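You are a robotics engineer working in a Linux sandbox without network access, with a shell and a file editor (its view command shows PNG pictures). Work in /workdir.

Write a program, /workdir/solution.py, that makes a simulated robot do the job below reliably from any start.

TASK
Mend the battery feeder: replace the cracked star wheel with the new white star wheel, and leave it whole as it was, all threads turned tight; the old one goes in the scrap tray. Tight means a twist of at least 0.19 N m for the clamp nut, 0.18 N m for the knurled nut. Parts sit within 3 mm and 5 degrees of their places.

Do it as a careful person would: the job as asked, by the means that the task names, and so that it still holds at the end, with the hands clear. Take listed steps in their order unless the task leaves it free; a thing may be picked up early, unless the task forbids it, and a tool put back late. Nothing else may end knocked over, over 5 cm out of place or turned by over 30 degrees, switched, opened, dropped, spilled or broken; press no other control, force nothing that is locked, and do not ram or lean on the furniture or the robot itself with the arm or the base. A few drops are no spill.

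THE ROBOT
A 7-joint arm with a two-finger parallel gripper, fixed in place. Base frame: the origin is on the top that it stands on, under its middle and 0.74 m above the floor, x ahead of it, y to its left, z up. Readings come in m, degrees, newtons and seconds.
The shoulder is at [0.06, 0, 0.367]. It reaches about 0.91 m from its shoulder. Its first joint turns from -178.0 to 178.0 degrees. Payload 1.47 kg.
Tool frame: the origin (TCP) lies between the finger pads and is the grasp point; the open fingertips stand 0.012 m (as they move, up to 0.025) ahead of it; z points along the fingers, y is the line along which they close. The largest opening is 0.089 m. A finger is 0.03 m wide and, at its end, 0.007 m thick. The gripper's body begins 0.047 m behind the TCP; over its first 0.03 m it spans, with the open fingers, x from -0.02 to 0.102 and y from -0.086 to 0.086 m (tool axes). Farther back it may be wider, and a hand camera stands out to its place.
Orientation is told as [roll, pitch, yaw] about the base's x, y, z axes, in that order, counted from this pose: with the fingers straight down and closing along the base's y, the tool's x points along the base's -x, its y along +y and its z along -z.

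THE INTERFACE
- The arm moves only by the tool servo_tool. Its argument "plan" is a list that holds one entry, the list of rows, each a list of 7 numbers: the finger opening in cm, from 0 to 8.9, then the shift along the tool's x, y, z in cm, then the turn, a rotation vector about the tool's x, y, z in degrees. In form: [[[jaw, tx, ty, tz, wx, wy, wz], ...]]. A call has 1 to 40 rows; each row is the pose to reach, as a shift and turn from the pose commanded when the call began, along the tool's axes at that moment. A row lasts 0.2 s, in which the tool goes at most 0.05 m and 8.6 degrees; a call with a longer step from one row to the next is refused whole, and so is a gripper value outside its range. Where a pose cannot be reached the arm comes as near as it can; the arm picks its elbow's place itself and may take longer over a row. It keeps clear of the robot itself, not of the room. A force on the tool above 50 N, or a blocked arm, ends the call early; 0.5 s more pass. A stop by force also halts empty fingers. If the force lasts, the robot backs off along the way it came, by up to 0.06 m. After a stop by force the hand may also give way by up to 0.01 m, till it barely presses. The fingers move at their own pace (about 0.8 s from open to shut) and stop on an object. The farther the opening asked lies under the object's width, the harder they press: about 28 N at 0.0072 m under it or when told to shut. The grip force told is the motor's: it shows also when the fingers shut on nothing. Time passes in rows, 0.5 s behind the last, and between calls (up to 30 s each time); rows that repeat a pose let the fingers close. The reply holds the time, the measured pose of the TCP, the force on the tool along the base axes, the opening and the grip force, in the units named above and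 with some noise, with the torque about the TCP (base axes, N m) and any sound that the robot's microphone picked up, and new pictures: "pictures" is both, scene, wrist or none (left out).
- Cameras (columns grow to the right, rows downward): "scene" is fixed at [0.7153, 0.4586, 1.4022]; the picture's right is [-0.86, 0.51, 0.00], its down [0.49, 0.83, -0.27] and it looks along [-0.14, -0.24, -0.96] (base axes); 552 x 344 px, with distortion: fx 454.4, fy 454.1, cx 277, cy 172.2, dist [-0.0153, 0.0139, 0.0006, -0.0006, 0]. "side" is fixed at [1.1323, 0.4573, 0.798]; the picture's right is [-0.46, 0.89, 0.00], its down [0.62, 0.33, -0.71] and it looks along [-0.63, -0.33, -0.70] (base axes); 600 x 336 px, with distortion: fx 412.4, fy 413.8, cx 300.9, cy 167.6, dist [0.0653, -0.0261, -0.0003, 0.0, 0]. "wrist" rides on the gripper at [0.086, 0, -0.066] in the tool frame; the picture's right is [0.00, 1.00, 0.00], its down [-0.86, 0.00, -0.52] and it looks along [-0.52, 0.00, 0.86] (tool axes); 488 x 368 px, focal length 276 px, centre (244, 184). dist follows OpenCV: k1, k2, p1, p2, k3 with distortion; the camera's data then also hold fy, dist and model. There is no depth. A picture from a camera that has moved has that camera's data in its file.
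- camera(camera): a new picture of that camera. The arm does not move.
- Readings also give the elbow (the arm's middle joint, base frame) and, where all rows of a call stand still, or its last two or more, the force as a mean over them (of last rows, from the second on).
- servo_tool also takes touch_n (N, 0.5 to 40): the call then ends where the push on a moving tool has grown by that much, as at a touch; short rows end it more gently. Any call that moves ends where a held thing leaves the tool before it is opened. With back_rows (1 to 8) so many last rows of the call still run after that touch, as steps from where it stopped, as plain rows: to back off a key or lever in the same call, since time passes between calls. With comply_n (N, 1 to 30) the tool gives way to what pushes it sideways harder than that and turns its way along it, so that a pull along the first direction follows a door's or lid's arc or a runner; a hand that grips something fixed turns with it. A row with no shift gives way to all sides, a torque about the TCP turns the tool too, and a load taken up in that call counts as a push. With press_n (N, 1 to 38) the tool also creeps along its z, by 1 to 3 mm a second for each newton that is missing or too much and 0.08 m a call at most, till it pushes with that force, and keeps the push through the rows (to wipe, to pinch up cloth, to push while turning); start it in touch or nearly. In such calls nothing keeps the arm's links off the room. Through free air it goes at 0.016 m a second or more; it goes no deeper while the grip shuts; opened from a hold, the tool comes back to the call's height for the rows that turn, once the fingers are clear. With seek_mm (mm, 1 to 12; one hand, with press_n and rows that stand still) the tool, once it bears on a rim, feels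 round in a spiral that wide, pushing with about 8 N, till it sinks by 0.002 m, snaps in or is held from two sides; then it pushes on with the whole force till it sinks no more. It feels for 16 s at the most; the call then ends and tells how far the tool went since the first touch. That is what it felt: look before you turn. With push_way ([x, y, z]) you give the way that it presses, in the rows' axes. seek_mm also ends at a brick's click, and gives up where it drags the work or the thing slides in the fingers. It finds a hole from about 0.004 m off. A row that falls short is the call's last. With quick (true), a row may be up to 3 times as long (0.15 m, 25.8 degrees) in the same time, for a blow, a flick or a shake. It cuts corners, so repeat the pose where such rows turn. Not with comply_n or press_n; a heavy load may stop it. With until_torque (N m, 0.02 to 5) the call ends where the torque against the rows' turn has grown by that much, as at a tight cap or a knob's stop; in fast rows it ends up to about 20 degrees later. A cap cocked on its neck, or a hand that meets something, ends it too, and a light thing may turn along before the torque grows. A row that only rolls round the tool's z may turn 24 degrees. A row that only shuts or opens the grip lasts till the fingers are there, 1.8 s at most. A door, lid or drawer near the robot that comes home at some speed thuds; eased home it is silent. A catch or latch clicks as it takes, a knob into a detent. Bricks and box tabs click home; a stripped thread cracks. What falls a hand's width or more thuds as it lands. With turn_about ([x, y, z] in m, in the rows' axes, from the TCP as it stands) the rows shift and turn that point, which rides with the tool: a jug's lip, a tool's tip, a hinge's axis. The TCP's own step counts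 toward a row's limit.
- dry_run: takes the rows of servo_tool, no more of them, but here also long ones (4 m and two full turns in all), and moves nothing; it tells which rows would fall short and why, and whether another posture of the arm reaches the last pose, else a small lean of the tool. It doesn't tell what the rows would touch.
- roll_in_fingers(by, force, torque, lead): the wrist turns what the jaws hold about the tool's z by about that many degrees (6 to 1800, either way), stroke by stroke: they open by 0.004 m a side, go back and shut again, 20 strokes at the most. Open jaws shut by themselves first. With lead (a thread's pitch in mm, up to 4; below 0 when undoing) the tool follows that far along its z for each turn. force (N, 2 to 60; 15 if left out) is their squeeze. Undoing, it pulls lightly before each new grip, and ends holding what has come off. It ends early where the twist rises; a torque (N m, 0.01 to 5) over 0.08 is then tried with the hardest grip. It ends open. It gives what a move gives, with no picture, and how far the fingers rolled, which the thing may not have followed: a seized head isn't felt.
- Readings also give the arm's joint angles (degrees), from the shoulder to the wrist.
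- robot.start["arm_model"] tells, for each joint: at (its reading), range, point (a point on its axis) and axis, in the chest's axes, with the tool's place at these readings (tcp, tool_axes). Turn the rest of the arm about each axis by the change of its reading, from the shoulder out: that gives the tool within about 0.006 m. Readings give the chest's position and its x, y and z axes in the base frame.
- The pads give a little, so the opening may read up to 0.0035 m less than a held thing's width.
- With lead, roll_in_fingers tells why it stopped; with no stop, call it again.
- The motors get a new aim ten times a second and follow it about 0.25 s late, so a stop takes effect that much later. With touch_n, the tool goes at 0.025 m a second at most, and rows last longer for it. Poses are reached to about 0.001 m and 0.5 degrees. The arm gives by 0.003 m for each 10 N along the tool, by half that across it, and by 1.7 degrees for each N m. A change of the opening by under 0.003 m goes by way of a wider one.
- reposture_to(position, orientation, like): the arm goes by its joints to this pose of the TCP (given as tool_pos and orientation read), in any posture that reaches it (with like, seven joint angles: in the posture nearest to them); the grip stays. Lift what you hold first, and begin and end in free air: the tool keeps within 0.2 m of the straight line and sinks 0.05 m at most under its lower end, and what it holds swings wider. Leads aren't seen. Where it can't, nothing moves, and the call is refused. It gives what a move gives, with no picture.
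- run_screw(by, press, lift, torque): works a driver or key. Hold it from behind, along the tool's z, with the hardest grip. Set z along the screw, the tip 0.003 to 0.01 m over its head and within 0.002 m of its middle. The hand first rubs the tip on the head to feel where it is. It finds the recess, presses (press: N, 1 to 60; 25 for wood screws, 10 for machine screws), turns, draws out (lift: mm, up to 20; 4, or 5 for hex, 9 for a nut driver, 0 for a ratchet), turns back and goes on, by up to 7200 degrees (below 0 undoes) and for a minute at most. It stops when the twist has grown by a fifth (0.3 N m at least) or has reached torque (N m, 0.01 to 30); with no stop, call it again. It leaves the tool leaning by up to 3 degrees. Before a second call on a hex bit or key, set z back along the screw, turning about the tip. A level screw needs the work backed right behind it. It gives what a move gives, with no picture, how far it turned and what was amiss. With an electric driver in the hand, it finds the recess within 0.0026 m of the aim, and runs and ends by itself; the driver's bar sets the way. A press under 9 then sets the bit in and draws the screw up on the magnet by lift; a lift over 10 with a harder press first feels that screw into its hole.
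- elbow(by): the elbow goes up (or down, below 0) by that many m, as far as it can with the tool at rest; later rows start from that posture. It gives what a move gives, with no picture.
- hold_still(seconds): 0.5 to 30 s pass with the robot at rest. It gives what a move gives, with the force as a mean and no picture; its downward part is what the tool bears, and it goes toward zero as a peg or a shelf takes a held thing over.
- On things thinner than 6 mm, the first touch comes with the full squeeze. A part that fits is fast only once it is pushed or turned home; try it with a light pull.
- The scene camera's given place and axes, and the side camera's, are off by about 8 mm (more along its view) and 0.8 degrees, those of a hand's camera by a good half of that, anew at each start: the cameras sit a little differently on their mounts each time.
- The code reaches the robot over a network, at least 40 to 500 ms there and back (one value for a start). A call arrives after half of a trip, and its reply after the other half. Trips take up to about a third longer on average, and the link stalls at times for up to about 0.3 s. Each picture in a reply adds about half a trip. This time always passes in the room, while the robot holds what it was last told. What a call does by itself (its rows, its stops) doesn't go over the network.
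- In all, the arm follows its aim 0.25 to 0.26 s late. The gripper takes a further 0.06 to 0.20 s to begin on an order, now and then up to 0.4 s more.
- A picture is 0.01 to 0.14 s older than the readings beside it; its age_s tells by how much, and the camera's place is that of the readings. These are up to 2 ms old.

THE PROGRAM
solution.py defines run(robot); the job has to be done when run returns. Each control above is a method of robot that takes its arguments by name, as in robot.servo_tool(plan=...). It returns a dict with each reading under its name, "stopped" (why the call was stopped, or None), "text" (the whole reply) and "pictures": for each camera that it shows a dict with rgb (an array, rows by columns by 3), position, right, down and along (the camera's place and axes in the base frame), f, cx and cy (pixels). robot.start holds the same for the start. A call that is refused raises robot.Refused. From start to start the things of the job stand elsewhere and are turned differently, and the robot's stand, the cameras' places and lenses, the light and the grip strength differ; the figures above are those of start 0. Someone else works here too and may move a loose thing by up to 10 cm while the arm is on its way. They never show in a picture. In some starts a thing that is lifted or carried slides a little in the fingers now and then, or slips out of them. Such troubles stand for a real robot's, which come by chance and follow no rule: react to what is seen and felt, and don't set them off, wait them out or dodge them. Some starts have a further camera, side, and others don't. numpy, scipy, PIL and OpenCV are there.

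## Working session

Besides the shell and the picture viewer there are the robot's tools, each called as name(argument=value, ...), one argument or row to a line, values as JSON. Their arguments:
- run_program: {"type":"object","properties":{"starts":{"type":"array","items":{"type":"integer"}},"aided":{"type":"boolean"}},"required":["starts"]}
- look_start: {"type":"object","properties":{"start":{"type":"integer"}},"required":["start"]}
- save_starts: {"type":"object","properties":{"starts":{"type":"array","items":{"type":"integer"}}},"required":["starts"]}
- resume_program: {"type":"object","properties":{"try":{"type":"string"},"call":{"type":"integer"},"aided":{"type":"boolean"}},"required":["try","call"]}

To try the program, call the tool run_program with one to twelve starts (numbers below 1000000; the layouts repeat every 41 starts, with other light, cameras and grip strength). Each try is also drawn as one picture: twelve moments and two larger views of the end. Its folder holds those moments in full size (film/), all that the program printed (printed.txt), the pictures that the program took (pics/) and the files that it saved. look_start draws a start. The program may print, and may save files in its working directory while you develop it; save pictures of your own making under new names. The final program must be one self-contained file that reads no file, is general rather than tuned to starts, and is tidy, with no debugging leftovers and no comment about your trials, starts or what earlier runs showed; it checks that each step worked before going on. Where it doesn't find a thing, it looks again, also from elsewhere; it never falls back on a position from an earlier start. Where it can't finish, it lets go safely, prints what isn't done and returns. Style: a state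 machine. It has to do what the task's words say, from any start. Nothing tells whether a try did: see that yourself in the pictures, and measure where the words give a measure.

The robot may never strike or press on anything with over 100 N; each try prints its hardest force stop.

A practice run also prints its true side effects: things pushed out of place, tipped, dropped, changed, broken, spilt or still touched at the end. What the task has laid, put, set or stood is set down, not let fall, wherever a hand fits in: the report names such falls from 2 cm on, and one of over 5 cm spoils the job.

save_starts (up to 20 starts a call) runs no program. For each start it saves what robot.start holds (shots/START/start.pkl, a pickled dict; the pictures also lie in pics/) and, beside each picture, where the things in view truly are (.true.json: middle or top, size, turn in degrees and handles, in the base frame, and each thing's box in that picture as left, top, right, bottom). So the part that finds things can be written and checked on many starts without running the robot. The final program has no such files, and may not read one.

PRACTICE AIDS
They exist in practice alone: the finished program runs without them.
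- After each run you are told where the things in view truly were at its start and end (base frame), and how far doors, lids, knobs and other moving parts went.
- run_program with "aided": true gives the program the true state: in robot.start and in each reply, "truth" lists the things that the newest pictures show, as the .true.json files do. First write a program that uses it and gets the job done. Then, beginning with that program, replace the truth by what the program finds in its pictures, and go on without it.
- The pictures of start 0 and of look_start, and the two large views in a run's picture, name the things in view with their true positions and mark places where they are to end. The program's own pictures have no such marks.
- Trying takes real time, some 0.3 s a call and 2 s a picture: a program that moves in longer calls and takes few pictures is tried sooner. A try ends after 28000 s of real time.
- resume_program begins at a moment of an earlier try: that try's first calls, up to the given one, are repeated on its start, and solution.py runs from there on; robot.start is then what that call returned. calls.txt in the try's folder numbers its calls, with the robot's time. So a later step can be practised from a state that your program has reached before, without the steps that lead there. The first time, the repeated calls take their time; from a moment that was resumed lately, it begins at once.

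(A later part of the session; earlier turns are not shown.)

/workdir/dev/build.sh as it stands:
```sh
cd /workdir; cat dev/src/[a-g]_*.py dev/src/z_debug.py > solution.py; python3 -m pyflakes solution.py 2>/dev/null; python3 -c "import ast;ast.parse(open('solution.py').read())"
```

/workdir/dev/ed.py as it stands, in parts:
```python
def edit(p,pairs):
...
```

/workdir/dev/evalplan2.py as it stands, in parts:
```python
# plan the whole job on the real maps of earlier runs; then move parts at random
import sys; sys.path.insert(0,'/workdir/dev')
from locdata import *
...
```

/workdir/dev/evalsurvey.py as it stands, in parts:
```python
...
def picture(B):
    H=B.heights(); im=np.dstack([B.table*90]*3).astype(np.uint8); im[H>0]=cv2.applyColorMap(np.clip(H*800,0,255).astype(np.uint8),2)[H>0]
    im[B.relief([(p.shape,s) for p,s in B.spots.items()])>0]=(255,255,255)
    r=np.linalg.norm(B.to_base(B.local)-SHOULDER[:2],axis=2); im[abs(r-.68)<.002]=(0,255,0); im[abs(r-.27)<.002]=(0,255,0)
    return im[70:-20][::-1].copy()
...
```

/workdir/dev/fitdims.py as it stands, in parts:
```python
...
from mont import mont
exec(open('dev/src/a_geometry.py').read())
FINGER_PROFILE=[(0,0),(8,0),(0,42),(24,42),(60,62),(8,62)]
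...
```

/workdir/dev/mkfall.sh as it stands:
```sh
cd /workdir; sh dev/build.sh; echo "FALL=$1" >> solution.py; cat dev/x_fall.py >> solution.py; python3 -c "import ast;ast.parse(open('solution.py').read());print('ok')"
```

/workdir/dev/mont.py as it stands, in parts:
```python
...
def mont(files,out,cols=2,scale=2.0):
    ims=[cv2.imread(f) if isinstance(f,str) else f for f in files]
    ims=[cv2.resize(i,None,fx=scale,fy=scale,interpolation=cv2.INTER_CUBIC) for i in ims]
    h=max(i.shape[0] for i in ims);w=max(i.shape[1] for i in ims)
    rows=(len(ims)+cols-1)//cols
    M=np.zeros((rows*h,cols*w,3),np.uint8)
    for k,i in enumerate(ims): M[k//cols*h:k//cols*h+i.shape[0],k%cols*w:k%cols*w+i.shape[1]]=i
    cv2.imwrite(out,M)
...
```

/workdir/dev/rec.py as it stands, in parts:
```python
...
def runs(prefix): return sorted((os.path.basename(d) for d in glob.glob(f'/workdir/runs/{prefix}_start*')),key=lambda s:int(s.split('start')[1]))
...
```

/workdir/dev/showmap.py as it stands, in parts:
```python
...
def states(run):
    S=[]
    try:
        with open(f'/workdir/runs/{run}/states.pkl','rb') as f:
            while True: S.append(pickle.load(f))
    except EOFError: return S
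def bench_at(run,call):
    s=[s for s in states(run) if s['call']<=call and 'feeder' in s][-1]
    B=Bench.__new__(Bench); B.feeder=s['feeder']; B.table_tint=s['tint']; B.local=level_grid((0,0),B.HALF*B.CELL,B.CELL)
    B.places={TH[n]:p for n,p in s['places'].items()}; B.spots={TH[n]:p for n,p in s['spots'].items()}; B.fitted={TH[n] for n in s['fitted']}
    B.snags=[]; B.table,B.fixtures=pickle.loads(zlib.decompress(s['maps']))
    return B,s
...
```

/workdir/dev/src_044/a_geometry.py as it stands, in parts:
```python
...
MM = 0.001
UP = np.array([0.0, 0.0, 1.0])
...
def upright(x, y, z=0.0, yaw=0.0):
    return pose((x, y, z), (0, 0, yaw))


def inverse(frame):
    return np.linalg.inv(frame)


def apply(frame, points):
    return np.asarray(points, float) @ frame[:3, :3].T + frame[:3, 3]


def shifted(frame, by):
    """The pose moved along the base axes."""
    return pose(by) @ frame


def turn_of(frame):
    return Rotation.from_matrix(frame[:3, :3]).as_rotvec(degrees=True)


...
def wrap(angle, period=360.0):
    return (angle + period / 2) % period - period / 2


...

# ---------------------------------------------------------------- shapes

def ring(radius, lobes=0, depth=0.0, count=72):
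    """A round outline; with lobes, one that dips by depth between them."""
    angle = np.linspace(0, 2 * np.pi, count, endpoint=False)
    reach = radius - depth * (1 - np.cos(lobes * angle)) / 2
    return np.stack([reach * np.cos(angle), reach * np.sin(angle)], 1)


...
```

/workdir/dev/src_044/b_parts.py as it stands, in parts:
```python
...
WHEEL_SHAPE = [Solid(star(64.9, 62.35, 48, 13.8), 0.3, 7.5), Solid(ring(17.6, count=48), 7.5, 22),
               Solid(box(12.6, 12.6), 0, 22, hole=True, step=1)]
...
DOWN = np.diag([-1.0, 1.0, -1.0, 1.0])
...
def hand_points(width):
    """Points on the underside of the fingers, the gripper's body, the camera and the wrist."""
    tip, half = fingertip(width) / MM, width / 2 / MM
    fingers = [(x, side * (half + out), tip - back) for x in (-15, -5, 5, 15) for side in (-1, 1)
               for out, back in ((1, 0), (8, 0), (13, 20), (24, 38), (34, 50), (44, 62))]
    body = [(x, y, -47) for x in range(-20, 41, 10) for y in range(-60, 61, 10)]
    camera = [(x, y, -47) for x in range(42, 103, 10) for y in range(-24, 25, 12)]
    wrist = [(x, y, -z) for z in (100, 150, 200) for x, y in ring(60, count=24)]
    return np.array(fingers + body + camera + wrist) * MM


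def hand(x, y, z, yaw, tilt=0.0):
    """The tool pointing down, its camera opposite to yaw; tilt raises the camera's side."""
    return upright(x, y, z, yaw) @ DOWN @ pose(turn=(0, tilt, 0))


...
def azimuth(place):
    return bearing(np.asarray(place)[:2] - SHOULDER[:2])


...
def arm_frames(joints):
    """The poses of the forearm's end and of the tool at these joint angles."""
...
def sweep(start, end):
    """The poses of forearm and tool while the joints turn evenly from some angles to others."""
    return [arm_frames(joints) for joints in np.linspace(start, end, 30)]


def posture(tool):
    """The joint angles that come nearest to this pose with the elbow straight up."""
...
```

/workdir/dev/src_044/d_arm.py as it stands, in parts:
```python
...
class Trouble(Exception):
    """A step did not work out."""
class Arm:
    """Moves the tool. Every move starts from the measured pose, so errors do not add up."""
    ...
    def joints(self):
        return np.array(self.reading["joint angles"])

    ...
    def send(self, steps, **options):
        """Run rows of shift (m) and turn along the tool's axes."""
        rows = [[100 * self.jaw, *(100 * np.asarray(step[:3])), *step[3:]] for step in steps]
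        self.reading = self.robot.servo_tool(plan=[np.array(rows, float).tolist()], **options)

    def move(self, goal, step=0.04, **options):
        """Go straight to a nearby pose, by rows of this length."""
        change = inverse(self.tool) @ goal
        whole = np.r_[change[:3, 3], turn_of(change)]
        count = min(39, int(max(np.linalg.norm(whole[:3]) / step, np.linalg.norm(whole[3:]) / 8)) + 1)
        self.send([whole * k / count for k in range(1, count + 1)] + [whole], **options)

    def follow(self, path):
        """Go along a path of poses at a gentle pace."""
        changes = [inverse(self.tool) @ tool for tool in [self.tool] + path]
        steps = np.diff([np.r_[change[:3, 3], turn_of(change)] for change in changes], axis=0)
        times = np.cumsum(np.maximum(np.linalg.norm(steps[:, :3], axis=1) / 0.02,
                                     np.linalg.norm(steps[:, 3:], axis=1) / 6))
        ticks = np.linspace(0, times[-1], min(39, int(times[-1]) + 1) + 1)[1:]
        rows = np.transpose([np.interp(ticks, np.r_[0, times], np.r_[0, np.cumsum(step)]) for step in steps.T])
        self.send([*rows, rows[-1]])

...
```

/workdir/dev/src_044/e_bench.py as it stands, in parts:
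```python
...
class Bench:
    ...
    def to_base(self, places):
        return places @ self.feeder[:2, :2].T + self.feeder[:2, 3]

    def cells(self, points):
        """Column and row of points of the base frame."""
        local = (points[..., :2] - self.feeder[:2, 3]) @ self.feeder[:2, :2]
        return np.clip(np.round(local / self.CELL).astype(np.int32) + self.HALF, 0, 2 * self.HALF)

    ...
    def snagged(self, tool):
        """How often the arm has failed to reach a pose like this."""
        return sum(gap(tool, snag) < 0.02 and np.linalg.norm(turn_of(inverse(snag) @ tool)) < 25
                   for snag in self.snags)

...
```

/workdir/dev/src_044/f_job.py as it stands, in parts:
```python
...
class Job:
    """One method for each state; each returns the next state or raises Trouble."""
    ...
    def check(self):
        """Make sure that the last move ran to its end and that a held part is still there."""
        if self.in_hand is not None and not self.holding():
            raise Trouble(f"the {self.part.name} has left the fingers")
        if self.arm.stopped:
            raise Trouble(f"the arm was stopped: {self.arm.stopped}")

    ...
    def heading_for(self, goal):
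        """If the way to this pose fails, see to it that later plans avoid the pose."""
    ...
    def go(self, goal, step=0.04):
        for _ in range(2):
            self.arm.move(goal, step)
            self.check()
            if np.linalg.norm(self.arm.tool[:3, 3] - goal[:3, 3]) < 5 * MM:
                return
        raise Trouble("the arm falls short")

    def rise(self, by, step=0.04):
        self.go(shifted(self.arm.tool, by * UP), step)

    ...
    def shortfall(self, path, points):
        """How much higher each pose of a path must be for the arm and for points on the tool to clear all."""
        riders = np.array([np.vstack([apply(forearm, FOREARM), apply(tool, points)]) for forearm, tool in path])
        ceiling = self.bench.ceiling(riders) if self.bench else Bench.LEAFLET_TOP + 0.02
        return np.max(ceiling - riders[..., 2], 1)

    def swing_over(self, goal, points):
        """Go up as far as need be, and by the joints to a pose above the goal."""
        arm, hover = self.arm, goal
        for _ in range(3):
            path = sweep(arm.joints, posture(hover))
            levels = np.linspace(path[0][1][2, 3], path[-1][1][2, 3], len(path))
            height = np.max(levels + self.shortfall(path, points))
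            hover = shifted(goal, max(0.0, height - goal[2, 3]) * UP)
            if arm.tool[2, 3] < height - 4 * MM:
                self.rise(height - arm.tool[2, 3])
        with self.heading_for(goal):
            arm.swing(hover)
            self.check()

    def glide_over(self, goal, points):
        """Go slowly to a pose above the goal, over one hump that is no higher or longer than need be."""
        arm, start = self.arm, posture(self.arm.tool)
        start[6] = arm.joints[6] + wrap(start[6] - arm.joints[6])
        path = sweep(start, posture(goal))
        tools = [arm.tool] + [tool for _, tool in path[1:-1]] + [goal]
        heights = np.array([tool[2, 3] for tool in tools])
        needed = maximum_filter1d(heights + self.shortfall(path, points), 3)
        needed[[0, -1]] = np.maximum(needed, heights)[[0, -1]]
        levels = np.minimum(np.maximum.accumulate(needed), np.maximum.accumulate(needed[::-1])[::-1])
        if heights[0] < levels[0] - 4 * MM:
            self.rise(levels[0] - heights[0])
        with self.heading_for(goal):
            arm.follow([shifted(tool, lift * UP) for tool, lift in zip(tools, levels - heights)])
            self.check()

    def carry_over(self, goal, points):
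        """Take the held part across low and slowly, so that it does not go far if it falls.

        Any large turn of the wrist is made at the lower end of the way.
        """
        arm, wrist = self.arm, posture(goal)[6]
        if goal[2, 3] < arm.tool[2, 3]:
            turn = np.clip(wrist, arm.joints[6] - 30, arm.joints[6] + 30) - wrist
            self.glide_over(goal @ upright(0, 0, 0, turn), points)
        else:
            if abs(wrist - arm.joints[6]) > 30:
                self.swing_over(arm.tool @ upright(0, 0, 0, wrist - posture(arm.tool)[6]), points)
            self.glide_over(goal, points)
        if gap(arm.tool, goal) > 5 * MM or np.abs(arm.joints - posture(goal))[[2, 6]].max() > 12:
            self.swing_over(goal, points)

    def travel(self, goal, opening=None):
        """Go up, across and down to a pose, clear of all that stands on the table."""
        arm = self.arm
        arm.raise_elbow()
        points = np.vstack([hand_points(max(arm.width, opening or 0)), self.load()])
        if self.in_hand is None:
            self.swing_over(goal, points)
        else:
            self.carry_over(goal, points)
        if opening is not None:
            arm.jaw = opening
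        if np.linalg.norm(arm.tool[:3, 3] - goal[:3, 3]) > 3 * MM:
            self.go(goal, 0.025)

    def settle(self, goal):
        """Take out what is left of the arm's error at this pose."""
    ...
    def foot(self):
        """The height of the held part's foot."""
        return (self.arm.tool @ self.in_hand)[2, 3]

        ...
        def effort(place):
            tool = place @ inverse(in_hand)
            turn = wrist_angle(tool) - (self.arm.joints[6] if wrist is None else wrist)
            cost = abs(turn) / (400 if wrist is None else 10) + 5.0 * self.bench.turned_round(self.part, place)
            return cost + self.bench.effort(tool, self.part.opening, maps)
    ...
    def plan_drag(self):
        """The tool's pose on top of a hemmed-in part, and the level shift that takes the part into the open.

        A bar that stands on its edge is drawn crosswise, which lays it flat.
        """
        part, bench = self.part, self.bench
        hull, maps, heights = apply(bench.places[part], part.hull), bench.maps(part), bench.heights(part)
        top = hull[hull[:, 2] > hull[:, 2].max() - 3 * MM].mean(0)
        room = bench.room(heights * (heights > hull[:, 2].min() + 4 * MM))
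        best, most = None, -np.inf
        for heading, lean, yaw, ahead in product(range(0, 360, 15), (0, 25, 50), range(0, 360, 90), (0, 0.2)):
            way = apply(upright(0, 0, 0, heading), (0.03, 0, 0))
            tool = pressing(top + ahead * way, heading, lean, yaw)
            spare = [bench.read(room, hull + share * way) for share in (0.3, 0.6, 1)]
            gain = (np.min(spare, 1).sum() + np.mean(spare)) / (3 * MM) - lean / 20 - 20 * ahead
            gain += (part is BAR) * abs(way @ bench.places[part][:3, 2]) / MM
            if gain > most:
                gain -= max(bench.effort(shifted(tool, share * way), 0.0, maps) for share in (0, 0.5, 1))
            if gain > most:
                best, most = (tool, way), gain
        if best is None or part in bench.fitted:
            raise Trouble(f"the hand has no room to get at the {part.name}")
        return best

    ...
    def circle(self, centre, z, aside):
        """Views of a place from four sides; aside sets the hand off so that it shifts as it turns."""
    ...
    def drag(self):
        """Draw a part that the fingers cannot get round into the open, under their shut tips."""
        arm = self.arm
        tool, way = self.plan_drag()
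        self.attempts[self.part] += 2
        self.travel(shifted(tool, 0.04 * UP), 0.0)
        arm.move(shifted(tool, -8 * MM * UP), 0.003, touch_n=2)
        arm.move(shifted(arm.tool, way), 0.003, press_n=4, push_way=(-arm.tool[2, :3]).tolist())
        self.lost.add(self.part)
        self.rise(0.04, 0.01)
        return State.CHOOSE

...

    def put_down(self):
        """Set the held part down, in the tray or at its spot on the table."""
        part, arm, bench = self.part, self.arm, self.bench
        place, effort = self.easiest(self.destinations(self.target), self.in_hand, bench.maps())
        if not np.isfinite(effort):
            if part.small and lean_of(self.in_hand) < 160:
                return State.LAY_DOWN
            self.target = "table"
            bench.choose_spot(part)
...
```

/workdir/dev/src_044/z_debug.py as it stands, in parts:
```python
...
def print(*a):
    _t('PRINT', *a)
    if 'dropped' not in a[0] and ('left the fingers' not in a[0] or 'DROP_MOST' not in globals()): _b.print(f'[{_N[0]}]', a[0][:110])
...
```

```bash
cd /workdir; cat > /tmp/e1.py <<'EOF'
import sys; sys.path.insert(0,'/workdir/dev')
from ed import edit
edit('a_geometry.py',[('''# ---------------------------------------------------------------- shapes
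''','''def spread(corners, marks, count):
    """So many points at even steps along a line of corners, whose marks tell how far along they lie."""
    ticks = np.linspace(0, marks[-1], count)
    return np.transpose([np.interp(ticks, marks, column) for column in np.transpose(corners)])


def distances(points):
    """How far each of a line's points lies from the one before it."""
    return np.r_[0, np.linalg.norm(np.diff(points, axis=0), axis=1)]


# ---------------------------------------------------------------- shapes
''')])
edit('d_arm.py',[(('''        changes = [inverse(self.tool) @ tool for tool in [self.tool] + path]''','''        self.send([*rows, rows[-1]])'''),
'''        changes = [inverse(self.tool) @ tool for tool in [self.tool] + path]
        steps = np.array([np.r_[change[:3, 3], turn_of(change)] for change in changes])
        times = np.cumsum(np.maximum(distances(steps[:, :3]) / 0.02, distances(steps[:, 3:]) / 6))
        rows = spread(steps, times, min(39, int(times[-1]) + 1) + 1)[1:]
''')])
edit('b_parts.py',[(('''    body = [(x, y, -47) for x in range(-20, 41, 10)''','''

def hand(x, y, z'''),'''    plan = [*product(range(-20, 41, 10), range(-60, 61, 10)), *product(range(42, 103, 10), range(-24, 25, 12))]
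    body = [(x, y, -z) for z in (47, 65, 83) for x, y in plan]
    wrist = [(x, y, -z) for z in range(100, 201, 25) for x, y in ring(60, count=24)]
    return np.array(fingers + body + wrist) * MM
'''),('"""Points on the underside of the fingers, the gripper\'s body, the camera and the wrist."""','"""Points on the fingers, the gripper\'s body with its camera, and the wrist."""')])
edit('f_job.py',[(('''    def glide_over(self, goal, points):''','''    def carry_over(self'''),'''    def detour(self, tools, side):
        """A path of the tool, drawn aside so that it passes the feeder's posts at this distance."""
        ends = apply(inverse(self.bench.feeder), [tools[0][:3, 3], tools[-1][:3, 3]])[:, :2]
        corners = np.vstack([ends[0], np.c_[np.clip(ends[:, 0], -0.14, 0.14), (side, side)], ends[1]])
        places = self.bench.to_base(spread(corners, np.cumsum(distances(corners)), len(tools)))
        return [upright(*place, 0, azimuth(place) - azimuth(tool[:3, 3])) @ upright(*-tool[:2, 3]) @ tool
                for place, tool in zip(places, tools)]

    def humped(self, tools, points):
        """A path of the tool, raised in one hump that is no higher or longer than need be."""
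        path = [(arm_frames(posture(tool))[0], tool) for tool in tools]
        heights = np.array([tool[2, 3] for tool in tools])
        needed = maximum_filter1d(heights + self.shortfall(path, points), 3)
        needed[[0, -1]] = np.maximum(needed, heights)[[0, -1]]
        levels = np.minimum(np.maximum.accumulate(needed), np.maximum.accumulate(needed[::-1])[::-1])
        return np.array([shifted(tool, lift * UP) for tool, lift in zip(tools, levels - heights)])

    def glide_over(self, goal, points):
        """Go slowly to a pose above the goal; a wheel goes round the posts if that keeps it lower."""
        arm, start = self.arm, posture(self.arm.tool)
        start[6] = arm.joints[6] + wrap(start[6] - arm.joints[6])
        tools = [arm.tool] + [tool for _, tool in sweep(start, posture(goal))[1:-1]] + [goal]
        paths = [self.humped(tools, points)]
        if self.part.shape is WHEEL_SHAPE:
            maps = self.bench.maps()
            detours = (self.humped(self.detour(tools, side), points) for side in (-0.11, 0.11))
            paths += [path for path in detours if all(self.bench.effort(tool, arm.width, maps) < 5 for tool in path)]
        path = min(paths, key=lambda path: distances(path[:, :2, 3]) @ path[:, 2, 3] ** 2)
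        if arm.tool[2, 3] < path[0, 2, 3] - 4 * MM:
            self.rise(path[0, 2, 3] - arm.tool[2, 3])
        with self.heading_for(goal):
            arm.follow(list(path))
            self.check()

'''),
('''            self.go(goal, 0.025)

    def settle''','''            with self.heading_for(goal):
                self.go(goal, 0.025)

    def settle'''),
('''            if gain > most:
                gain -= max(bench.effort(shifted(tool, share * way), 0.0, maps) for share in (0, 0.5, 1))
            if gain > most:
''','''            if gain > most:
                gain -= max(bench.effort(shifted(tool, share * way), 0.0, maps) for share in (0, 0.5, 1))
            if gain > most and not bench.snagged(tool):
'''),
('''        arm.move(shifted(tool, -8 * MM * UP), 0.003, touch_n=2)
''','''        with self.heading_for(tool):
            arm.move(shifted(tool, -8 * MM * UP), 0.003, touch_n=2)
            if arm.tool[2, 3] > tool[2, 3] + 8 * MM:
                raise Trouble(f"the hand meets something above the {self.part.name}")
'''),
])
EOF
python3 /tmp/e1.py; grep -n "spread" dev/src/*.py; sh dev/final.sh | grep -v swing_o; cat dev/evalplan2.py; cat dev/src/z_debug.py; cat dev/straydata.py
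```

```text
dev/src/a_geometry.py:76:def spread(corners, marks, count):
dev/src/c_vision.py:144:def solve(misses, weights, start, spread, scale):
dev/src/c_vision.py:145:    """Robust least squares; spread tells how far each unknown is expected to be from zero."""
dev/src/c_vision.py:146:    values, spread = np.array(start, float), np.asarray(spread, float)
dev/src/c_vision.py:147:    steps = np.diag(spread) * 1e-3
dev/src/c_vision.py:154:        change = -np.linalg.solve(normal, slopes.T @ (weight * base) + values / spread)
dev/src/c_vision.py:155:    return values + change * spread
dev/src/c_vision.py:158:def fit(views, shape, place_of, spread, others=(), reaches=REACHES):
dev/src/c_vision.py:160:    values = np.zeros(len(spread))
dev/src/c_vision.py:165:                       weights, values, spread, 0.6 * reach)
dev/src/d_arm.py:55:        rows = spread(steps, times, min(39, int(times[-1]) + 1) + 1)[1:]
dev/src/e_bench.py:247:        def measure(guess, spread):
dev/src/e_bench.py:251:            place, support = fit([view], part.shape, place_of, spread)
dev/src/f_job.py:127:        places = self.bench.to_base(spread(corners, np.cumsum(distances(corners)), len(tools)))
2089 lines
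# plan the whole job on the real maps of earlier runs; then move parts at random
import sys; sys.path.insert(0,'/workdir/dev')
from locdata import *
runs=[r for p in sys.argv[3:] for r in rec.runs(p) if os.path.exists(f'/workdir/runs/{r}/log.pkl')][int(sys.argv[1])::2]
for run in runs:
    rng=np.random.default_rng(1)
    s=[s for s in states(run) if 'feeder' in s][0]; B,_=bench_at(run,s['call']); L=rec.log(run)
    B.fixtures=np.maximum(np.where(np.isclose(B.fixtures,0.11),0,B.fixtures),B.relief([(STAND,np.eye(4))])).astype(np.float32)
    if WHITE not in B.places or TRAY not in B.places: print('skip',run); continue
    J=Job(type('R',(),{'start':L[s['call']][2]})); J.bench=B; B.spots={}
    for part in SPOT_ORDER: B.choose_spot(part)
    out=[]; ways=[round(gap(p,B.feeder@q.seat)*1000) for q,p in B.spots.items()]
    for part,target in [(p,'tray' if p is CRACKED else 'table') for p in TAKE_OFF]+[(p,'seat') for p in PUT_ON]:
        J.part=part
        if target=='seat' and part is not WHITE:
            home=B.places[part]; solid=B.grown(np.maximum(B.relief(B.things(part)),B.barred()),0.012); n=0; spots=dict(B.spots)
            for k in range(200):
                if n>=int(sys.argv[2]): break
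                a=rng.uniform(0,2*np.pi); P=shifted(home,rng.uniform(0.05,0.095)*np.array([np.cos(a),np.sin(a),0])); body=apply(P,part.hull)
                if B.read(solid,body).max()>0 or not (B.read(B.table,body)|(B.read(B.grown(PLATE.covers(B.to_base(B.local)),0.03),body)>0)).all(): continue
                B.places[part]=P; J.target='seat'; B.spots[part]=P; n+=1
                try:
                    g=J.plan_grip()
                    if g is None: J.plan_drag(); o='DRAG'
                    else: o='ok' if J.target=='seat' and B.effort(P@g,part.opening,B.maps(part))<2 and abs(g[2,0])<0.23 else 'hard' if J.target=='seat' else 'via'
                except Trouble: o='FAIL'
                if o=='FAIL':
                    im=picture(B)[25:245,55:345].copy(); c=B.cells(P[:3,3]); cv2.circle(im,(int(c[0])-55,int(380-c[1])-25),12,(255,0,255),1); cv2.putText(im,run[9:]+part.name[:9],(3,14),0,0.5,(255,255,0))
                    cv2.imwrite(f'/tmp/fails/{run}_{part.name[:7].replace(" ","_")}_{k}.png',im); pickle.dump((B.feeder,{t.name:p for t,p in B.places.items()},[t.name for t in B.fitted],B.table,B.fixtures,part.name,run),open(f'/tmp/fails/{run}_{part.name[:7].replace(" ","_")}_{k}.pkl','wb'))
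                print('move',o,part.name.replace(' ','_'),run)
            B.places[part]=home; B.spots=spots
        J.target=target
        g=J.plan_grip(); tilt=np.degrees(np.arcsin(g[2,0]))
        e0=B.effort(B.places[part]@g,part.opening,B.maps(part))
        pl,e=J.easiest(J.destinations(J.target),inverse(g),B.maps(part)); B.places[part]=pl
        if target=='seat': B.fitted.add(part); B.spots.pop(part,None)
        else: B.fitted.discard(part)
        if (abs(tilt)>1 and part is not BAR) or J.target!=target or max(e,e0)>2 or B.turned_round(part,pl): out.append(f'{part.name[:7]}>{J.target} t{tilt:.0f} e{e0:.1f}/{e:.1f} {"TURNED" if B.turned_round(part,pl) else ""}')
    print('plan',run,ways,out,flush=True)


# ---- development recorder
import pickle as _pickle, traceback as _tb, builtins as _b
_T = open('trace.txt', 'w')
_N = [0, 0.0]; _S = ['']; _TW = []
def _t(*a):
    _b.print(f'[{_N[0]} {_N[1]:.0f}s]', *a, file=_T); _T.flush()
def print(*a):
    _t('PRINT', *a)
    if 'dropped' not in a[0] and ('left the fingers' not in a[0] or 'DROP_MOST' not in globals()): _b.print(f'[{_N[0]}]', a[0][:110])
def _fmt(P):
    return None if P is None else f"{np.round(P[:3,3]*1000,1).tolist()} y{yaw_of(P):.1f} l{lean_of(P):.1f}"
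class _Recorder:
    def __init__(s, robot):
        s._r = robot; s.start = robot.start; s.Refused = robot.Refused; s._f = open('log.pkl', 'wb'); s._put('start', {}, robot.start)
    def _put(s, name, kw, r):
        r = dict(r); _N[1] = r.get('time', _N[1])
        r['pictures'] = {k: {**p, 'rgb': cv2.imencode('.png', np.asarray(p['rgb']))[1]} for k, p in (r.get('pictures') or {}).items()}
        _pickle.dump((name, kw, r), s._f); s._f.flush()
        if _S[0] == 'tighten': _TW.append(r['wrist_torque'][2])
        if 'sound' in r.get('text', '') or 'thud' in r.get('text', ''): _t('  sound:', [l for l in r['text'].split('\n') if 'sound' in l or 'thud' in l])
        if r.get('stopped') and 'changed by as much' not in r['stopped']: _t('  stop:', r['stopped'][:60], r['tool_pos'], r['contact_force'], r['wrist_torque'][2])
    def __getattr__(s, name):
        f = getattr(s._r, name)
        def call(**kw):
            r = f(**kw); _N[0] += 1; s._put(name, kw, r); return r
        return call
def _wrap(cls, name, show):
    f = getattr(cls, name)
    def g(self, *a, **k):
        r = f(self, *a, **k); _t('  ' + name, show(self, a, r)); return r
    setattr(cls, name, g)
_last = [0]
_fit = fit
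def fit(*a, **k):
    r = _fit(*a, **k); _last[0] = max(_last[0], r[1]); return r
def _sup():
    s = _last[0]; _last[0] = 0; return f'sup {s:.2f}'
_wrap(Bench, 'spot', lambda s, a, r: f"{a[1].name} {_fmt(r)} {_sup()}")
_wrap(Bench, 'locate', lambda s, a, r: f"{a[1].name} near {np.round(a[2]*1000).tolist()} {_fmt(r)} feeder frame {_fmt(None if r is None else inverse(s.feeder) @ r)} {_sup()}")
_wrap(Job, 'plan_turn', lambda s, a, r: _fmt(None if r is None else s.bench.places[s.part] @ r))
_wrap(Job, 'plan_drag', lambda s, a, r: f'{_fmt(inverse(s.bench.feeder) @ r[0])} way {np.round(r[1] @ s.bench.feeder[:3,:3] * 1000)}')
_wrap(Bench, 'seated', lambda s, a, r: f"{a[1].name} {_fmt(None if r is None else inverse(s.feeder @ a[1].seat) @ r)} {_sup()}")
_wrap(Bench, 'held', lambda s, a, r: f"{a[1].name} {_fmt(None if r is None else inverse(a[2]) @ r)} in hand {_fmt(r)} {_sup()}")
_wrap(Bench, 'feeder_in', lambda s, a, r: f"{_fmt(inverse(s.feeder) @ r)} {_sup()}")
_wrap(Job, 'feel_down', lambda s, a, r: f"foot {s.foot()*1000:.1f} aim {a[0]*1000:.1f} F {s.arm.reading['contact_force']}")
_wrap(Job, 'resists_pull', lambda s, a, r: f"{r}")
def _state(name):
    f = getattr(Job, name)
    def g(self):
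        if _TW: _t('  twists', _TW, 'grip', self.arm.reading['finger_force']); _TW.clear()
        _S[0] = name
        if name != 'choose': _t(name.upper(), self.part.name if self.part else '', getattr(self, 'target', ''))
        try: _snapshot(self, name)
        except Exception as e: _t('snapshot failed', e)
        return f(self)
    setattr(Job, name, g)
for _s in State:
    if _s is not State.DONE: _state(_s.name.lower())
_run = run
def run(robot):
    try: _run(_Recorder(robot))
    except Exception:
        _t(_tb.format_exc()); raise

_THINGS = {t.name: t for t in TAKE_OFF + [WHITE, TRAY]}
def _snapshot(job, name):
    import zlib
    nm = lambda t: None if t is None else t.name
    b = job.bench
    d = dict(state=name, call=_N[0], part=nm(job.part), target=job.target, in_hand=job.in_hand, stud=job.stud, lost=[t.name for t in job.lost],
             scrapped=job.scrapped, mount=job.arm.mount, jaw=job.arm.jaw)
    if b is not None:
        d.update(feeder=b.feeder, places={t.name: p for t, p in b.places.items()}, spots={t.name: p for t, p in b.spots.items()},
                 fitted=[t.name for t in b.fitted], tint=b.table_tint, maps=zlib.compress(_pickle.dumps((b.table, b.fixtures))))
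    with open('states.pkl', 'ab') as f: _pickle.dump(d, f)


_give_up = Job.give_up
def _gu(self):
    for name in self.robot.start['pictures']: self.robot.camera(camera=name)
    return _give_up(self)
Job.give_up = _gu

def _restore(job, d):
    import zlib
    T = _THINGS
    B = Bench.__new__(Bench); B.feeder = d['feeder']; B.table_tint = d['tint']; B.local = level_grid((0, 0), B.HALF * B.CELL, B.CELL)
    B.places = {T[n]: p for n, p in d['places'].items()}; B.spots = {T[n]: p for n, p in d['spots'].items()}; B.fitted = {T[n] for n in d['fitted']}
    B.snags = []; B.table, B.fixtures = _pickle.loads(zlib.decompress(d['maps']))
    job.bench = B; job.part = T.get(d['part']); job.target = d['target']; job.in_hand = d['in_hand']; job.stud = d['stud']
    job.lost = {T[n] for n in d['lost']}; job.scrapped = d['scrapped']; job.arm.mount = d['mount']; job.arm.jaw = d['jaw']
    return State[d['state'].upper()]
import sys,pickle,glob,os; sys.path.insert(0,'/workdir/dev')
from showmap import *
def samples(prefixes=('021',)):
    out=[]
    for pre in prefixes:
      for run in rec.runs(pre):
        f=f'/workdir/runs/{run}/samples.pkl'
        if not os.path.exists(f): continue
        L=rec.log(run); fh=open(f,'rb')
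        while True:
            try: s=pickle.load(fh)
            except EOFError: break
            B,st=bench_at(run,s['far'][0]); part=TH[s['part']]; B.places.pop(part,None)
            def view(i):
                r=L[i][2]; v=View(r['pictures']['wrist'],tool_of(r),r['width']); v.set_mount(st['mount']); return v
            s.update(run=run,bench=B,part=part,farv=[view(i) for i in s['far']],closev=[view(i) for i in s['close']])
            out.append(s)
    return out
def crop(v,c,half,size=150,im=None):
    p=v.project(np.array(c,float)); h=half*v.focal[0]/np.linalg.norm(v.eye-c)
    k=size/(2*h); M=np.array([[k,0,size/2-k*p[0]],[0,k,size/2-k*p[1]]])
    return cv2.warpAffine((v.rgb[...,::-1] if im is None else im).astype(np.uint8),M,(size,size),flags=cv2.INTER_CUBIC)
if __name__=='__main__':
    S=samples(); ims=[]
    for s in S:
        if s['part'].radius>0.03: continue
        for v in s['closev'][:3:2]:
            ims.append(crop(v,s['truth']['centre'],0.036,120)); cv2.putText(ims[-1],f"{s['truth']['tilt']}",(2,12),0,.45,(0,255,0))
            m=v.rgb[...,::-1].copy(); m[s['bench'].coloured(s['part'],v.smooth)]=(0,255,0); m[s['bench'].coloured(DISC,v.smooth)]=(255,0,255)
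            ims.append(crop(v,s['truth']['centre'],0.036,120,m))
    print(len(S),len(ims)); mont(ims,'v/m.png',12,1.0)
```

```bash
cd /workdir; sed -i 's/^def spread(/def evenly(/' dev/src/a_geometry.py; sed -i 's/rows = spread(/rows = evenly(/' dev/src/d_arm.py; sed -i 's/to_base(spread(/to_base(evenly(/' dev/src/f_job.py; sh dev/final.sh | grep -v swing_o; cat dev/showmap.py; cat dev/base.py; ls runs | cut -c1-3 | uniq -c | tail -15
```

```text
2089 lines
import sys,pickle,zlib; sys.path.insert(0,'/workdir/dev')
from evalsurvey import *
TH={t.name:t for t in TAKE_OFF+[WHITE,TRAY]}
def states(run):
    S=[]
    try:
        with open(f'/workdir/runs/{run}/states.pkl','rb') as f:
            while True: S.append(pickle.load(f))
    except EOFError: return S
def bench_at(run,call):
    s=[s for s in states(run) if s['call']<=call and 'feeder' in s][-1]
    B=Bench.__new__(Bench); B.feeder=s['feeder']; B.table_tint=s['tint']; B.local=level_grid((0,0),B.HALF*B.CELL,B.CELL)
    B.places={TH[n]:p for n,p in s['places'].items()}; B.spots={TH[n]:p for n,p in s['spots'].items()}; B.fitted={TH[n] for n in s['fitted']}
    B.snags=[]; B.table,B.fixtures=pickle.loads(zlib.decompress(s['maps']))
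    return B,s
if __name__=='__main__':
    run,call=sys.argv[1],int(sys.argv[2]); L=rec.log(run); B,s=bench_at(run,call); im=picture(B)
    for c in B.cells(apply(tool_of(L[call][2]),hand_points(L[call][2]['width']))): im[len(im)-1-(c[1]-70),c[0]]=(255,0,255)
    V=[v for i,v in views(L) if i<=call][-1]
    mont([im[60:,80:-80].repeat(2,0).repeat(2,1),V.rgb[...,::-1].astype(np.uint8)],'v/m.png',2,1.2)
import pickle, time
import numpy as np
from scipy.spatial.transform import Rotation as Rot
R0 = np.diag([-1.0, 1.0, -1.0])
ROOM = "joints allow a turn about the tool's z of"
def Rz(d): return Rot.from_euler('z', d, degrees=True).as_matrix()
def pose_of(r):
    return np.array(r['tool_pos']), Rot.from_euler('xyz', r['orientation'], degrees=True).as_matrix() @ R0
def down(yaw, tilt=0.0):
    return Rz(yaw) @ R0 @ Rot.from_euler('y', tilt, degrees=True).as_matrix()
class Arm:
    def __init__(s, robot, jaw=8.9):
        s.r = robot; s.last = robot.start; s.jaw = jaw; s.log = []
        s.p, s.R = pose_of(s.last); s.n = 1
    def brief(s, tag=''):
        r = s.last
        print(tag, r['time'], r['tool_pos'], r['orientation'], 'aim', np.round(s.p, 4), 'F', r.get('mean force', r['contact_force']), 'T', r['wrist_torque'], 'w', r['width'], r['finger_force'], 'j7', r['joint angles'][6], r['stopped'])
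    def rows(s, rs, free=False, **kw):
        s.last = s.r.servo_tool(plan=[[[float(x) for x in r] for r in rs]], **kw)
        q, Q = pose_of(s.last); e = np.array(rs[-1], float); s.jaw = e[0]
        st = s.last['stopped']
        if 'press_n' in kw or 'comply_n' in kw or (st and "row's line" not in st):
            s.p, s.R, s.n = q, Q, 1
        elif st:
            d = s.R @ e[1:4] / 100; w = e[4:]
            if np.linalg.norm(w) > 5: s.p, s.R, s.n = q, Q, 1
            else: s.p = s.p + d * ((q - s.p) @ d) / (d @ d)
        else:
            s.p = s.p + s.R @ e[1:4] / 100; s.R = s.R @ Rot.from_rotvec(e[4:], degrees=True).as_matrix()
            if free:
                s.n += 1; k = max(1 / s.n, 0.1)
                s.p = s.p + k * (q - s.p); s.R = s.R @ Rot.from_rotvec(k * Rot.from_matrix(s.R.T @ Q).as_rotvec()).as_matrix()
        return s.last
    def go(s, p=None, R=None, jaw=None, step=0.045, turn=8.0, hold=1, free=True, **kw):
        p = s.p if p is None else np.array(p, float)
        R = s.R if R is None else R
        if jaw is not None: s.jaw = jaw
        d = s.R.T @ (p - s.p); w = Rot.from_matrix(s.R.T @ R).as_rotvec(degrees=True)
        n = max(1, int(np.ceil(max(np.linalg.norm(d) / step, np.linalg.norm(w) / turn))))
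        assert n + hold <= 40, n
        return s.rows([[s.jaw, *(d * 100 * k / n), *(w * k / n)] for k in list(range(1, n + 1)) + [n] * hold], free=free and not kw, **kw)
    def z(s, z, **kw): return s.go([s.p[0], s.p[1], z], **kw)
    def grip(s, jaw): return s.rows([[jaw, 0, 0, 0, 0, 0, 0]])
    def roll(s, deg, jaw=None, dz=0.0, rate=23.5, pre=0, post=0, **kw):
        jaw = s.jaw if jaw is None else jaw
        n = int(np.ceil(abs(deg) / rate))
        rs = [[jaw, 0, 0, 0, 0, 0, 0]] * pre + [[jaw, 0, 0, dz * 100 * k / n, 0, 0, deg * k / n] for k in list(range(1, n + 1)) + [n] * post]
        return s.rows(rs, **kw)
    def snap(s, name, cam='wrist'):
        r = s.r.camera(camera=cam)
        s.log.append((name, r, s.last))
        pickle.dump(s.log, open('log.pkl', 'wb'))
        return r
def tr(r, names=None):
    for t in r.get('truth', []):
        if names is None or t['name'] in names: print('   ', t['name'], t.get('centre', t.get('top')), t.get('size'), t.get('yaw'), t.get('tilt'), t.get('foot_top_z'))
def setdown(a, xy, zhigh, ztouch, yaw, jaw_open, lift=0.025):
    a.z(a.p[2] + lift, step=0.008); assert not a.last['stopped'], a.last['stopped']
    a.z(zhigh, hold=2); a.snap('held')
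    a.go([*xy, zhigh], down(yaw))
    a.go([*xy, ztouch + 0.012], down(yaw), hold=1); a.brief('over')
    a.z(ztouch - 0.01, step=0.002, touch_n=4); a.brief('touch')
    a.grip(jaw_open)
    a.z(ztouch + 0.05, hold=2); r = a.snap('placed')
    a.z(0.20)
def pickup(a, xy, z, jaw, yaw=-90):
    a.z(max(a.p[2], 0.19)); a.go([*xy, 0.19], down(yaw), jaw=jaw); a.z(z + 0.02); a.z(z, step=0.005, hold=2); a.grip(0); a.brief('pick')
    a.z(z + 0.02, step=0.01); a.z(0.19)
def slide(a, xy, z0, z1, yaw, jaw):
    a.go([*xy, 0.19], down(yaw)); a.z(z0 + 0.015); a.z(z0, step=0.005); a.brief('over')
    for k in range(3):
        a.z(z1 - 0.006, step=0.003, touch_n=12); a.brief('down')
        if a.p[2] < z1 + 0.002: break
        a.rows([[0, 0, 0, 0, 0, 0, 0]] * 3, press_n=8, seek_mm=3); a.brief('seek')
    a.grip(jaw); a.z(a.p[2] + 0.04, step=0.02); a.z(0.19)
def screw(a, xy, z0, name, jaw, lead):
    a.go([*xy, 0.19], down(-90)); a.roll(-85); a.z(z0 + 0.012); a.z(z0 + 0.005, step=0.003); a.brief('over')
    a.z(z0 - 0.01, step=0.002, touch_n=5); a.brief('touch'); tr(a.snap('on'), [name])
    for k in range(10):
        push = 0.2 if k == 0 else 0
        rs = [[0, 0, 0, push, 0, 0, 0]] + [[0, 0, 0, push + lead * 0.089 * i / 14, 0, 0, 320 * i / 14] for i in range(1, 15)]
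        a.rows(rs, until_torque=0.1); a.brief('stroke'); tr(a.last, [name])
        if a.last['stopped']: break
        if k == 0:
            a.z(a.p[2] + 0.007, hold=3, free=False); a.brief('pull'); a.z(a.p[2] - 0.005, free=False)
        a.roll(-320, jaw, pre=1)
    a.rows([[0, 0, 0, 0, 0, 0, 0]] * 3); a.brief('still')
    a.grip(jaw); a.roll(-60); a.grip(0); a.brief('regrip')
    for k in range(12):
        a.roll(3, rate=3, post=2); a.brief('tight')
        if abs(a.last['wrist_torque'][2]) > 0.4: break
    a.grip(jaw); a.z(0.19); tr(a.snap('done'), [name]); a.roll(-65 - a.last['joint angles'][6])
      8 031
     12 032
     12 033
      1 034
     12 035
     12 036
      3 037
      8 038
      8 039
      1 040
      1 041
     12 042
      1 043
     10 044
      1 045
```

```bash
cd /workdir; cat > dev/evalroute.py <<'EOF'
# draw the wheel routes that the planner takes in recorded states
import sys,time; sys.path.insert(0,'/workdir/dev')
from locdata import *
class Stop(Exception): pass
def put(arm,tool):
    arm.reading=dict(arm.reading,tool_pos=tool[:3,3],orientation=Rotation.from_matrix((tool@DOWN)[:3,:3]).as_euler('xyz',degrees=True),stopped=None); arm.reading['joint angles']=posture(tool)
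got=[]
def fol(self,path): got.append(path); raise Stop
Arm.follow=fol; Arm.move=lambda s,g,*a,**k: put(s,g); Arm.swing=lambda s,g,*a,**k: put(s,g); Arm.raise_elbow=lambda s:None
ims=[]; n=0; cnt=Counter()
for run in [r for p in sys.argv[1:] for r in rec.runs(p) if os.path.exists(f'/workdir/runs/{r}/states.pkl')]:
    L=rec.log(run); im=None
    for s in states(run):
        if s['state'] not in('put_down','fit') or 'wheel' not in s['part']: continue
        B,_=bench_at(run,s['call']); J=Job(type('R',(),{'start':L[s['call']][2],'Refused':KeyError})); J.bench=B; J.part=TH[s['part']]; J.target=s['target']; J.in_hand=s['in_hand']
        B.places.pop(J.part,None); t=time.time()
        try: getattr(J,s['state'])()
        except Stop: pass
        except Trouble as e: print(run,e); continue
        P=np.array(got[-1]); foot=(P@J.in_hand)[:,2,3]; d=distances(P[:,:2,3])
        if im is None: im=picture(B).repeat(2,0).repeat(2,1)
        for p,f in zip(P,foot):
            c=B.cells(p[:3,3]); cv2.circle(im,(2*int(c[0]),int(len(im)-2*(c[1]-70))),2,(0,0,255) if f>0.14 else (0,255,255) if f>0.1 else (0,255,0),-1)
        cnt[s['part'][:5],s['state'],foot.max()>0.14]+=1
        print(run,s['part'][:5],s['state'],f'len {d.sum()*1000:.0f} >100: {d@(foot>0.1)*1000:.0f} >140: {d@(foot>0.14)*1000:.0f} wrist {max(abs(posture(p)[6]) for p in P):.0f} t {time.time()-t:.2f}')
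    ims.append(im[130:520,140:660])
print(cnt); mont(ims[:12],'v/m.png',3,1.0)
EOF
python3 dev/evalroute.py 042
```

```text
042_start1233 blue  put_down len 349 >100: 97 >140: 0 wrist 67 t 0.13
042_start1233 crack put_down len 398 >100: 83 >140: 0 wrist 85 t 0.11
042_start1233 white fit len 401 >100: 111 >140: 0 wrist 29 t 0.10
042_start1233 blue  fit len 351 >100: 109 >140: 0 wrist 53 t 0.10
042_start1234 blue  put_down len 381 >100: 93 >140: 0 wrist 51 t 0.12
042_start1234 crack put_down len 388 >100: 148 >140: 0 wrist 136 t 0.10
042_start1234 white fit len 346 >100: 108 >140: 0 wrist 29 t 0.09
042_start1234 blue  fit len 381 >100: 106 >140: 0 wrist 7 t 0.09
042_start1239 blue  put_down len 323 >100: 89 >140: 0 wrist 18 t 0.12
042_start1239 crack put_down len 492 >100: 103 >140: 0 wrist 122 t 0.09
042_start1239 white fit len 365 >100: 102 >140: 0 wrist 13 t 0.09
042_start1239 blue  fit len 321 >100: 110 >140: 0 wrist 18 t 0.09
042_start1243 blue  put_down len 326 >100: 91 >140: 0 wrist 47 t 0.12
042_start1243 crack put_down len 401 >100: 97 >140: 0 wrist 28 t 0.10
042_start1243 white fit len 345 >100: 108 >140: 0 wrist 8 t 0.10
042_start1243 blue  fit len 327 >100: 102 >140: 0 wrist 17 t 0.09
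042_start1247 blue  put_down len 289 >100: 90 >140: 0 wrist 51 t 0.12
042_start1247 crack put_down len 390 >100: 149 >140: 0 wrist 137 t 0.10
042_start1247 white fit len 366 >100: 102 >140: 0 wrist 7 t 0.09
042_start1247 blue  fit len 290 >100: 100 >140: 0 wrist 7 t 0.09
042_start1251 blue  put_down len 355 >100: 98 >140: 0 wrist 60 t 0.12
042_start1251 crack put_down len 394 >100: 96 >140: 0 wrist 139 t 0.10
042_start1251 white fit len 383 >100: 107 >140: 0 wrist 24 t 0.09
042_start1251 blue  fit len 355 >100: 110 >140: 0 wrist 15 t 0.09
042_start1253 blue  put_down len 289 >100: 90 >140: 0 wrist 64 t 0.12
042_start1253 crack put_down len 398 >100: 83 >140: 55 wrist 82 t 0.10
042_start1253 white fit len 352 >100: 110 >140: 0 wrist 25 t 0.09
042_start1253 blue  fit len 289 >100: 100 >140: 0 wrist 3 t 0.10
042_start1255 blue  put_down len 323 >100: 90 >140: 0 wrist 65 t 0.12
042_start1255 crack put_down len 405 >100: 98 >140: 0 wrist 80 t 0.10
042_start1255 white fit len 314 >100: 109 >140: 0 wrist 65 t 0.11
042_start1255 blue  fit len 324 >100: 101 >140: 0 wrist 50 t 0.10
042_start1260 blue  put_down len 326 >100: 90 >140: 0 wrist 59 t 0.13
042_start1260 crack put_down len 400 >100: 97 >140: 0 wrist 4 t 0.10
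042_start1260 white fit len 370 >100: 103 >140: 0 wrist 2 t 0.09
042_start1260 blue  fit len 327 >100: 102 >140: 0 wrist 2 t 0.09
042_start1261 blue  put_down len 302 >100: 95 >140: 0 wrist 26 t 0.12
042_start1261 crack put_down len 392 >100: 149 >140: 0 wrist 137 t 0.10
042_start1261 white fit len 386 >100: 107 >140: 0 wrist 7 t 0.10
042_start1261 blue  fit len 299 >100: 104 >140: 0 wrist 12 t 0.09
042_start1264 blue  put_down len 323 >100: 101 >140: 0 wrist 40 t 0.12
042_start1264 crack put_down len 389 >100: 148 >140: 0 wrist 137 t 0.10
042_start1264 white fit len 310 >100: 310 >140: 182 wrist 67 t 0.11
042_start1264 blue  fit len 321 >100: 100 >140: 0 wrist 40 t 0.09
042_start1269 blue  put_down len 329 >100: 92 >140: 0 wrist 73 t 0.13
042_start1269 crack put_down len 392 >100: 392 >140: 0 wrist 35 t 0.11
042_start1269 white fit len 394 >100: 315 >140: 0 wrist 140 t 0.13
042_start1269 blue  fit len 328 >100: 103 >140: 0 wrist 50 t 0.10
Counter({('blue ', 'put_down', np.False_): 12, ('blue ', 'fit', np.False_): 12, ('crack', 'put_down', np.False_): 11, ('white', 'fit', np.False_): 11, ('crack', 'put_down', np.True_): 1, ('white', 'fit', np.True_): 1})
```

View /workdir/v/m.png

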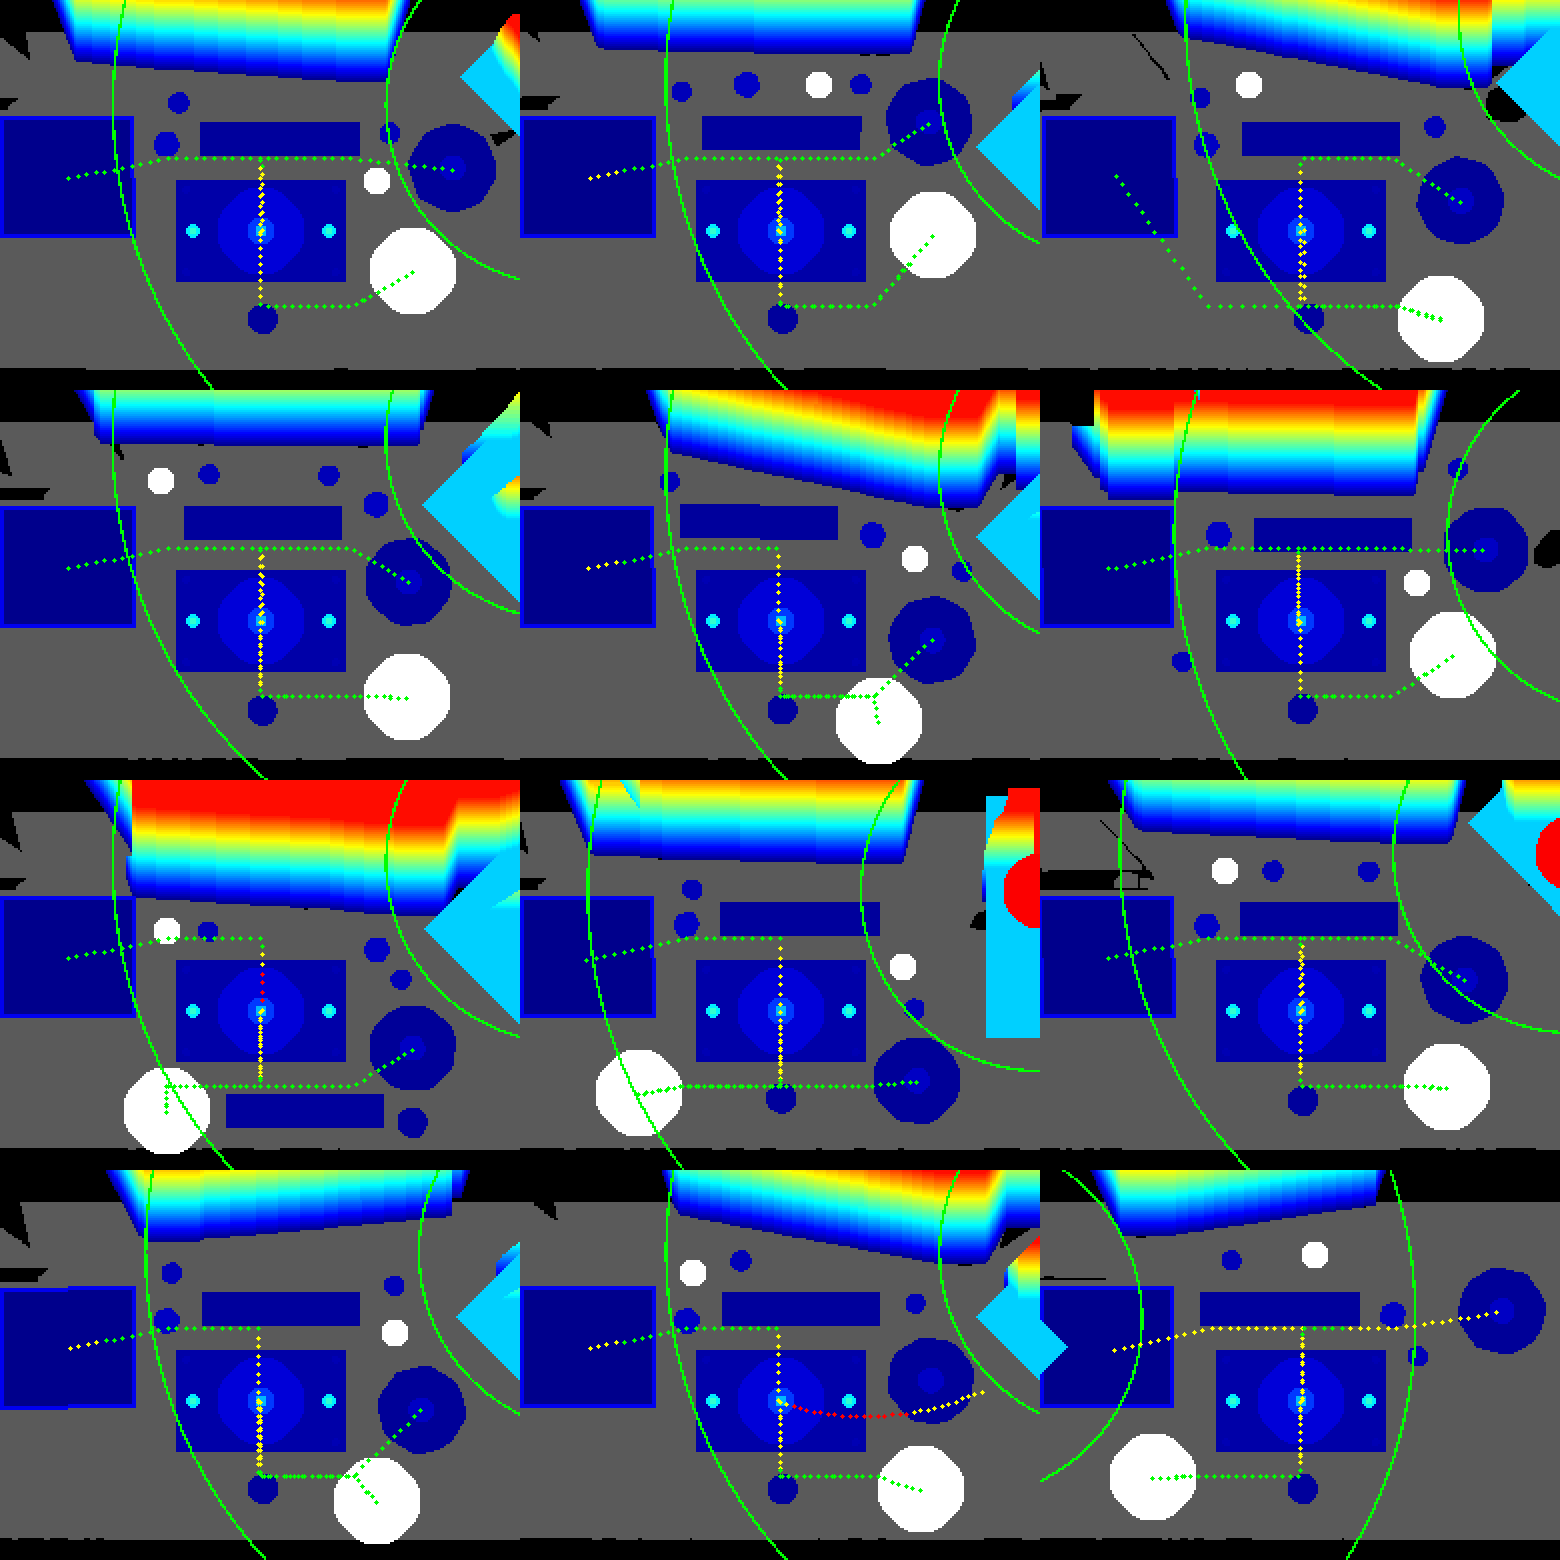

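```bash
cd /workdir; sh dev/mkfall.sh "dict(wheel=0.75)"
```

```text
ok
```

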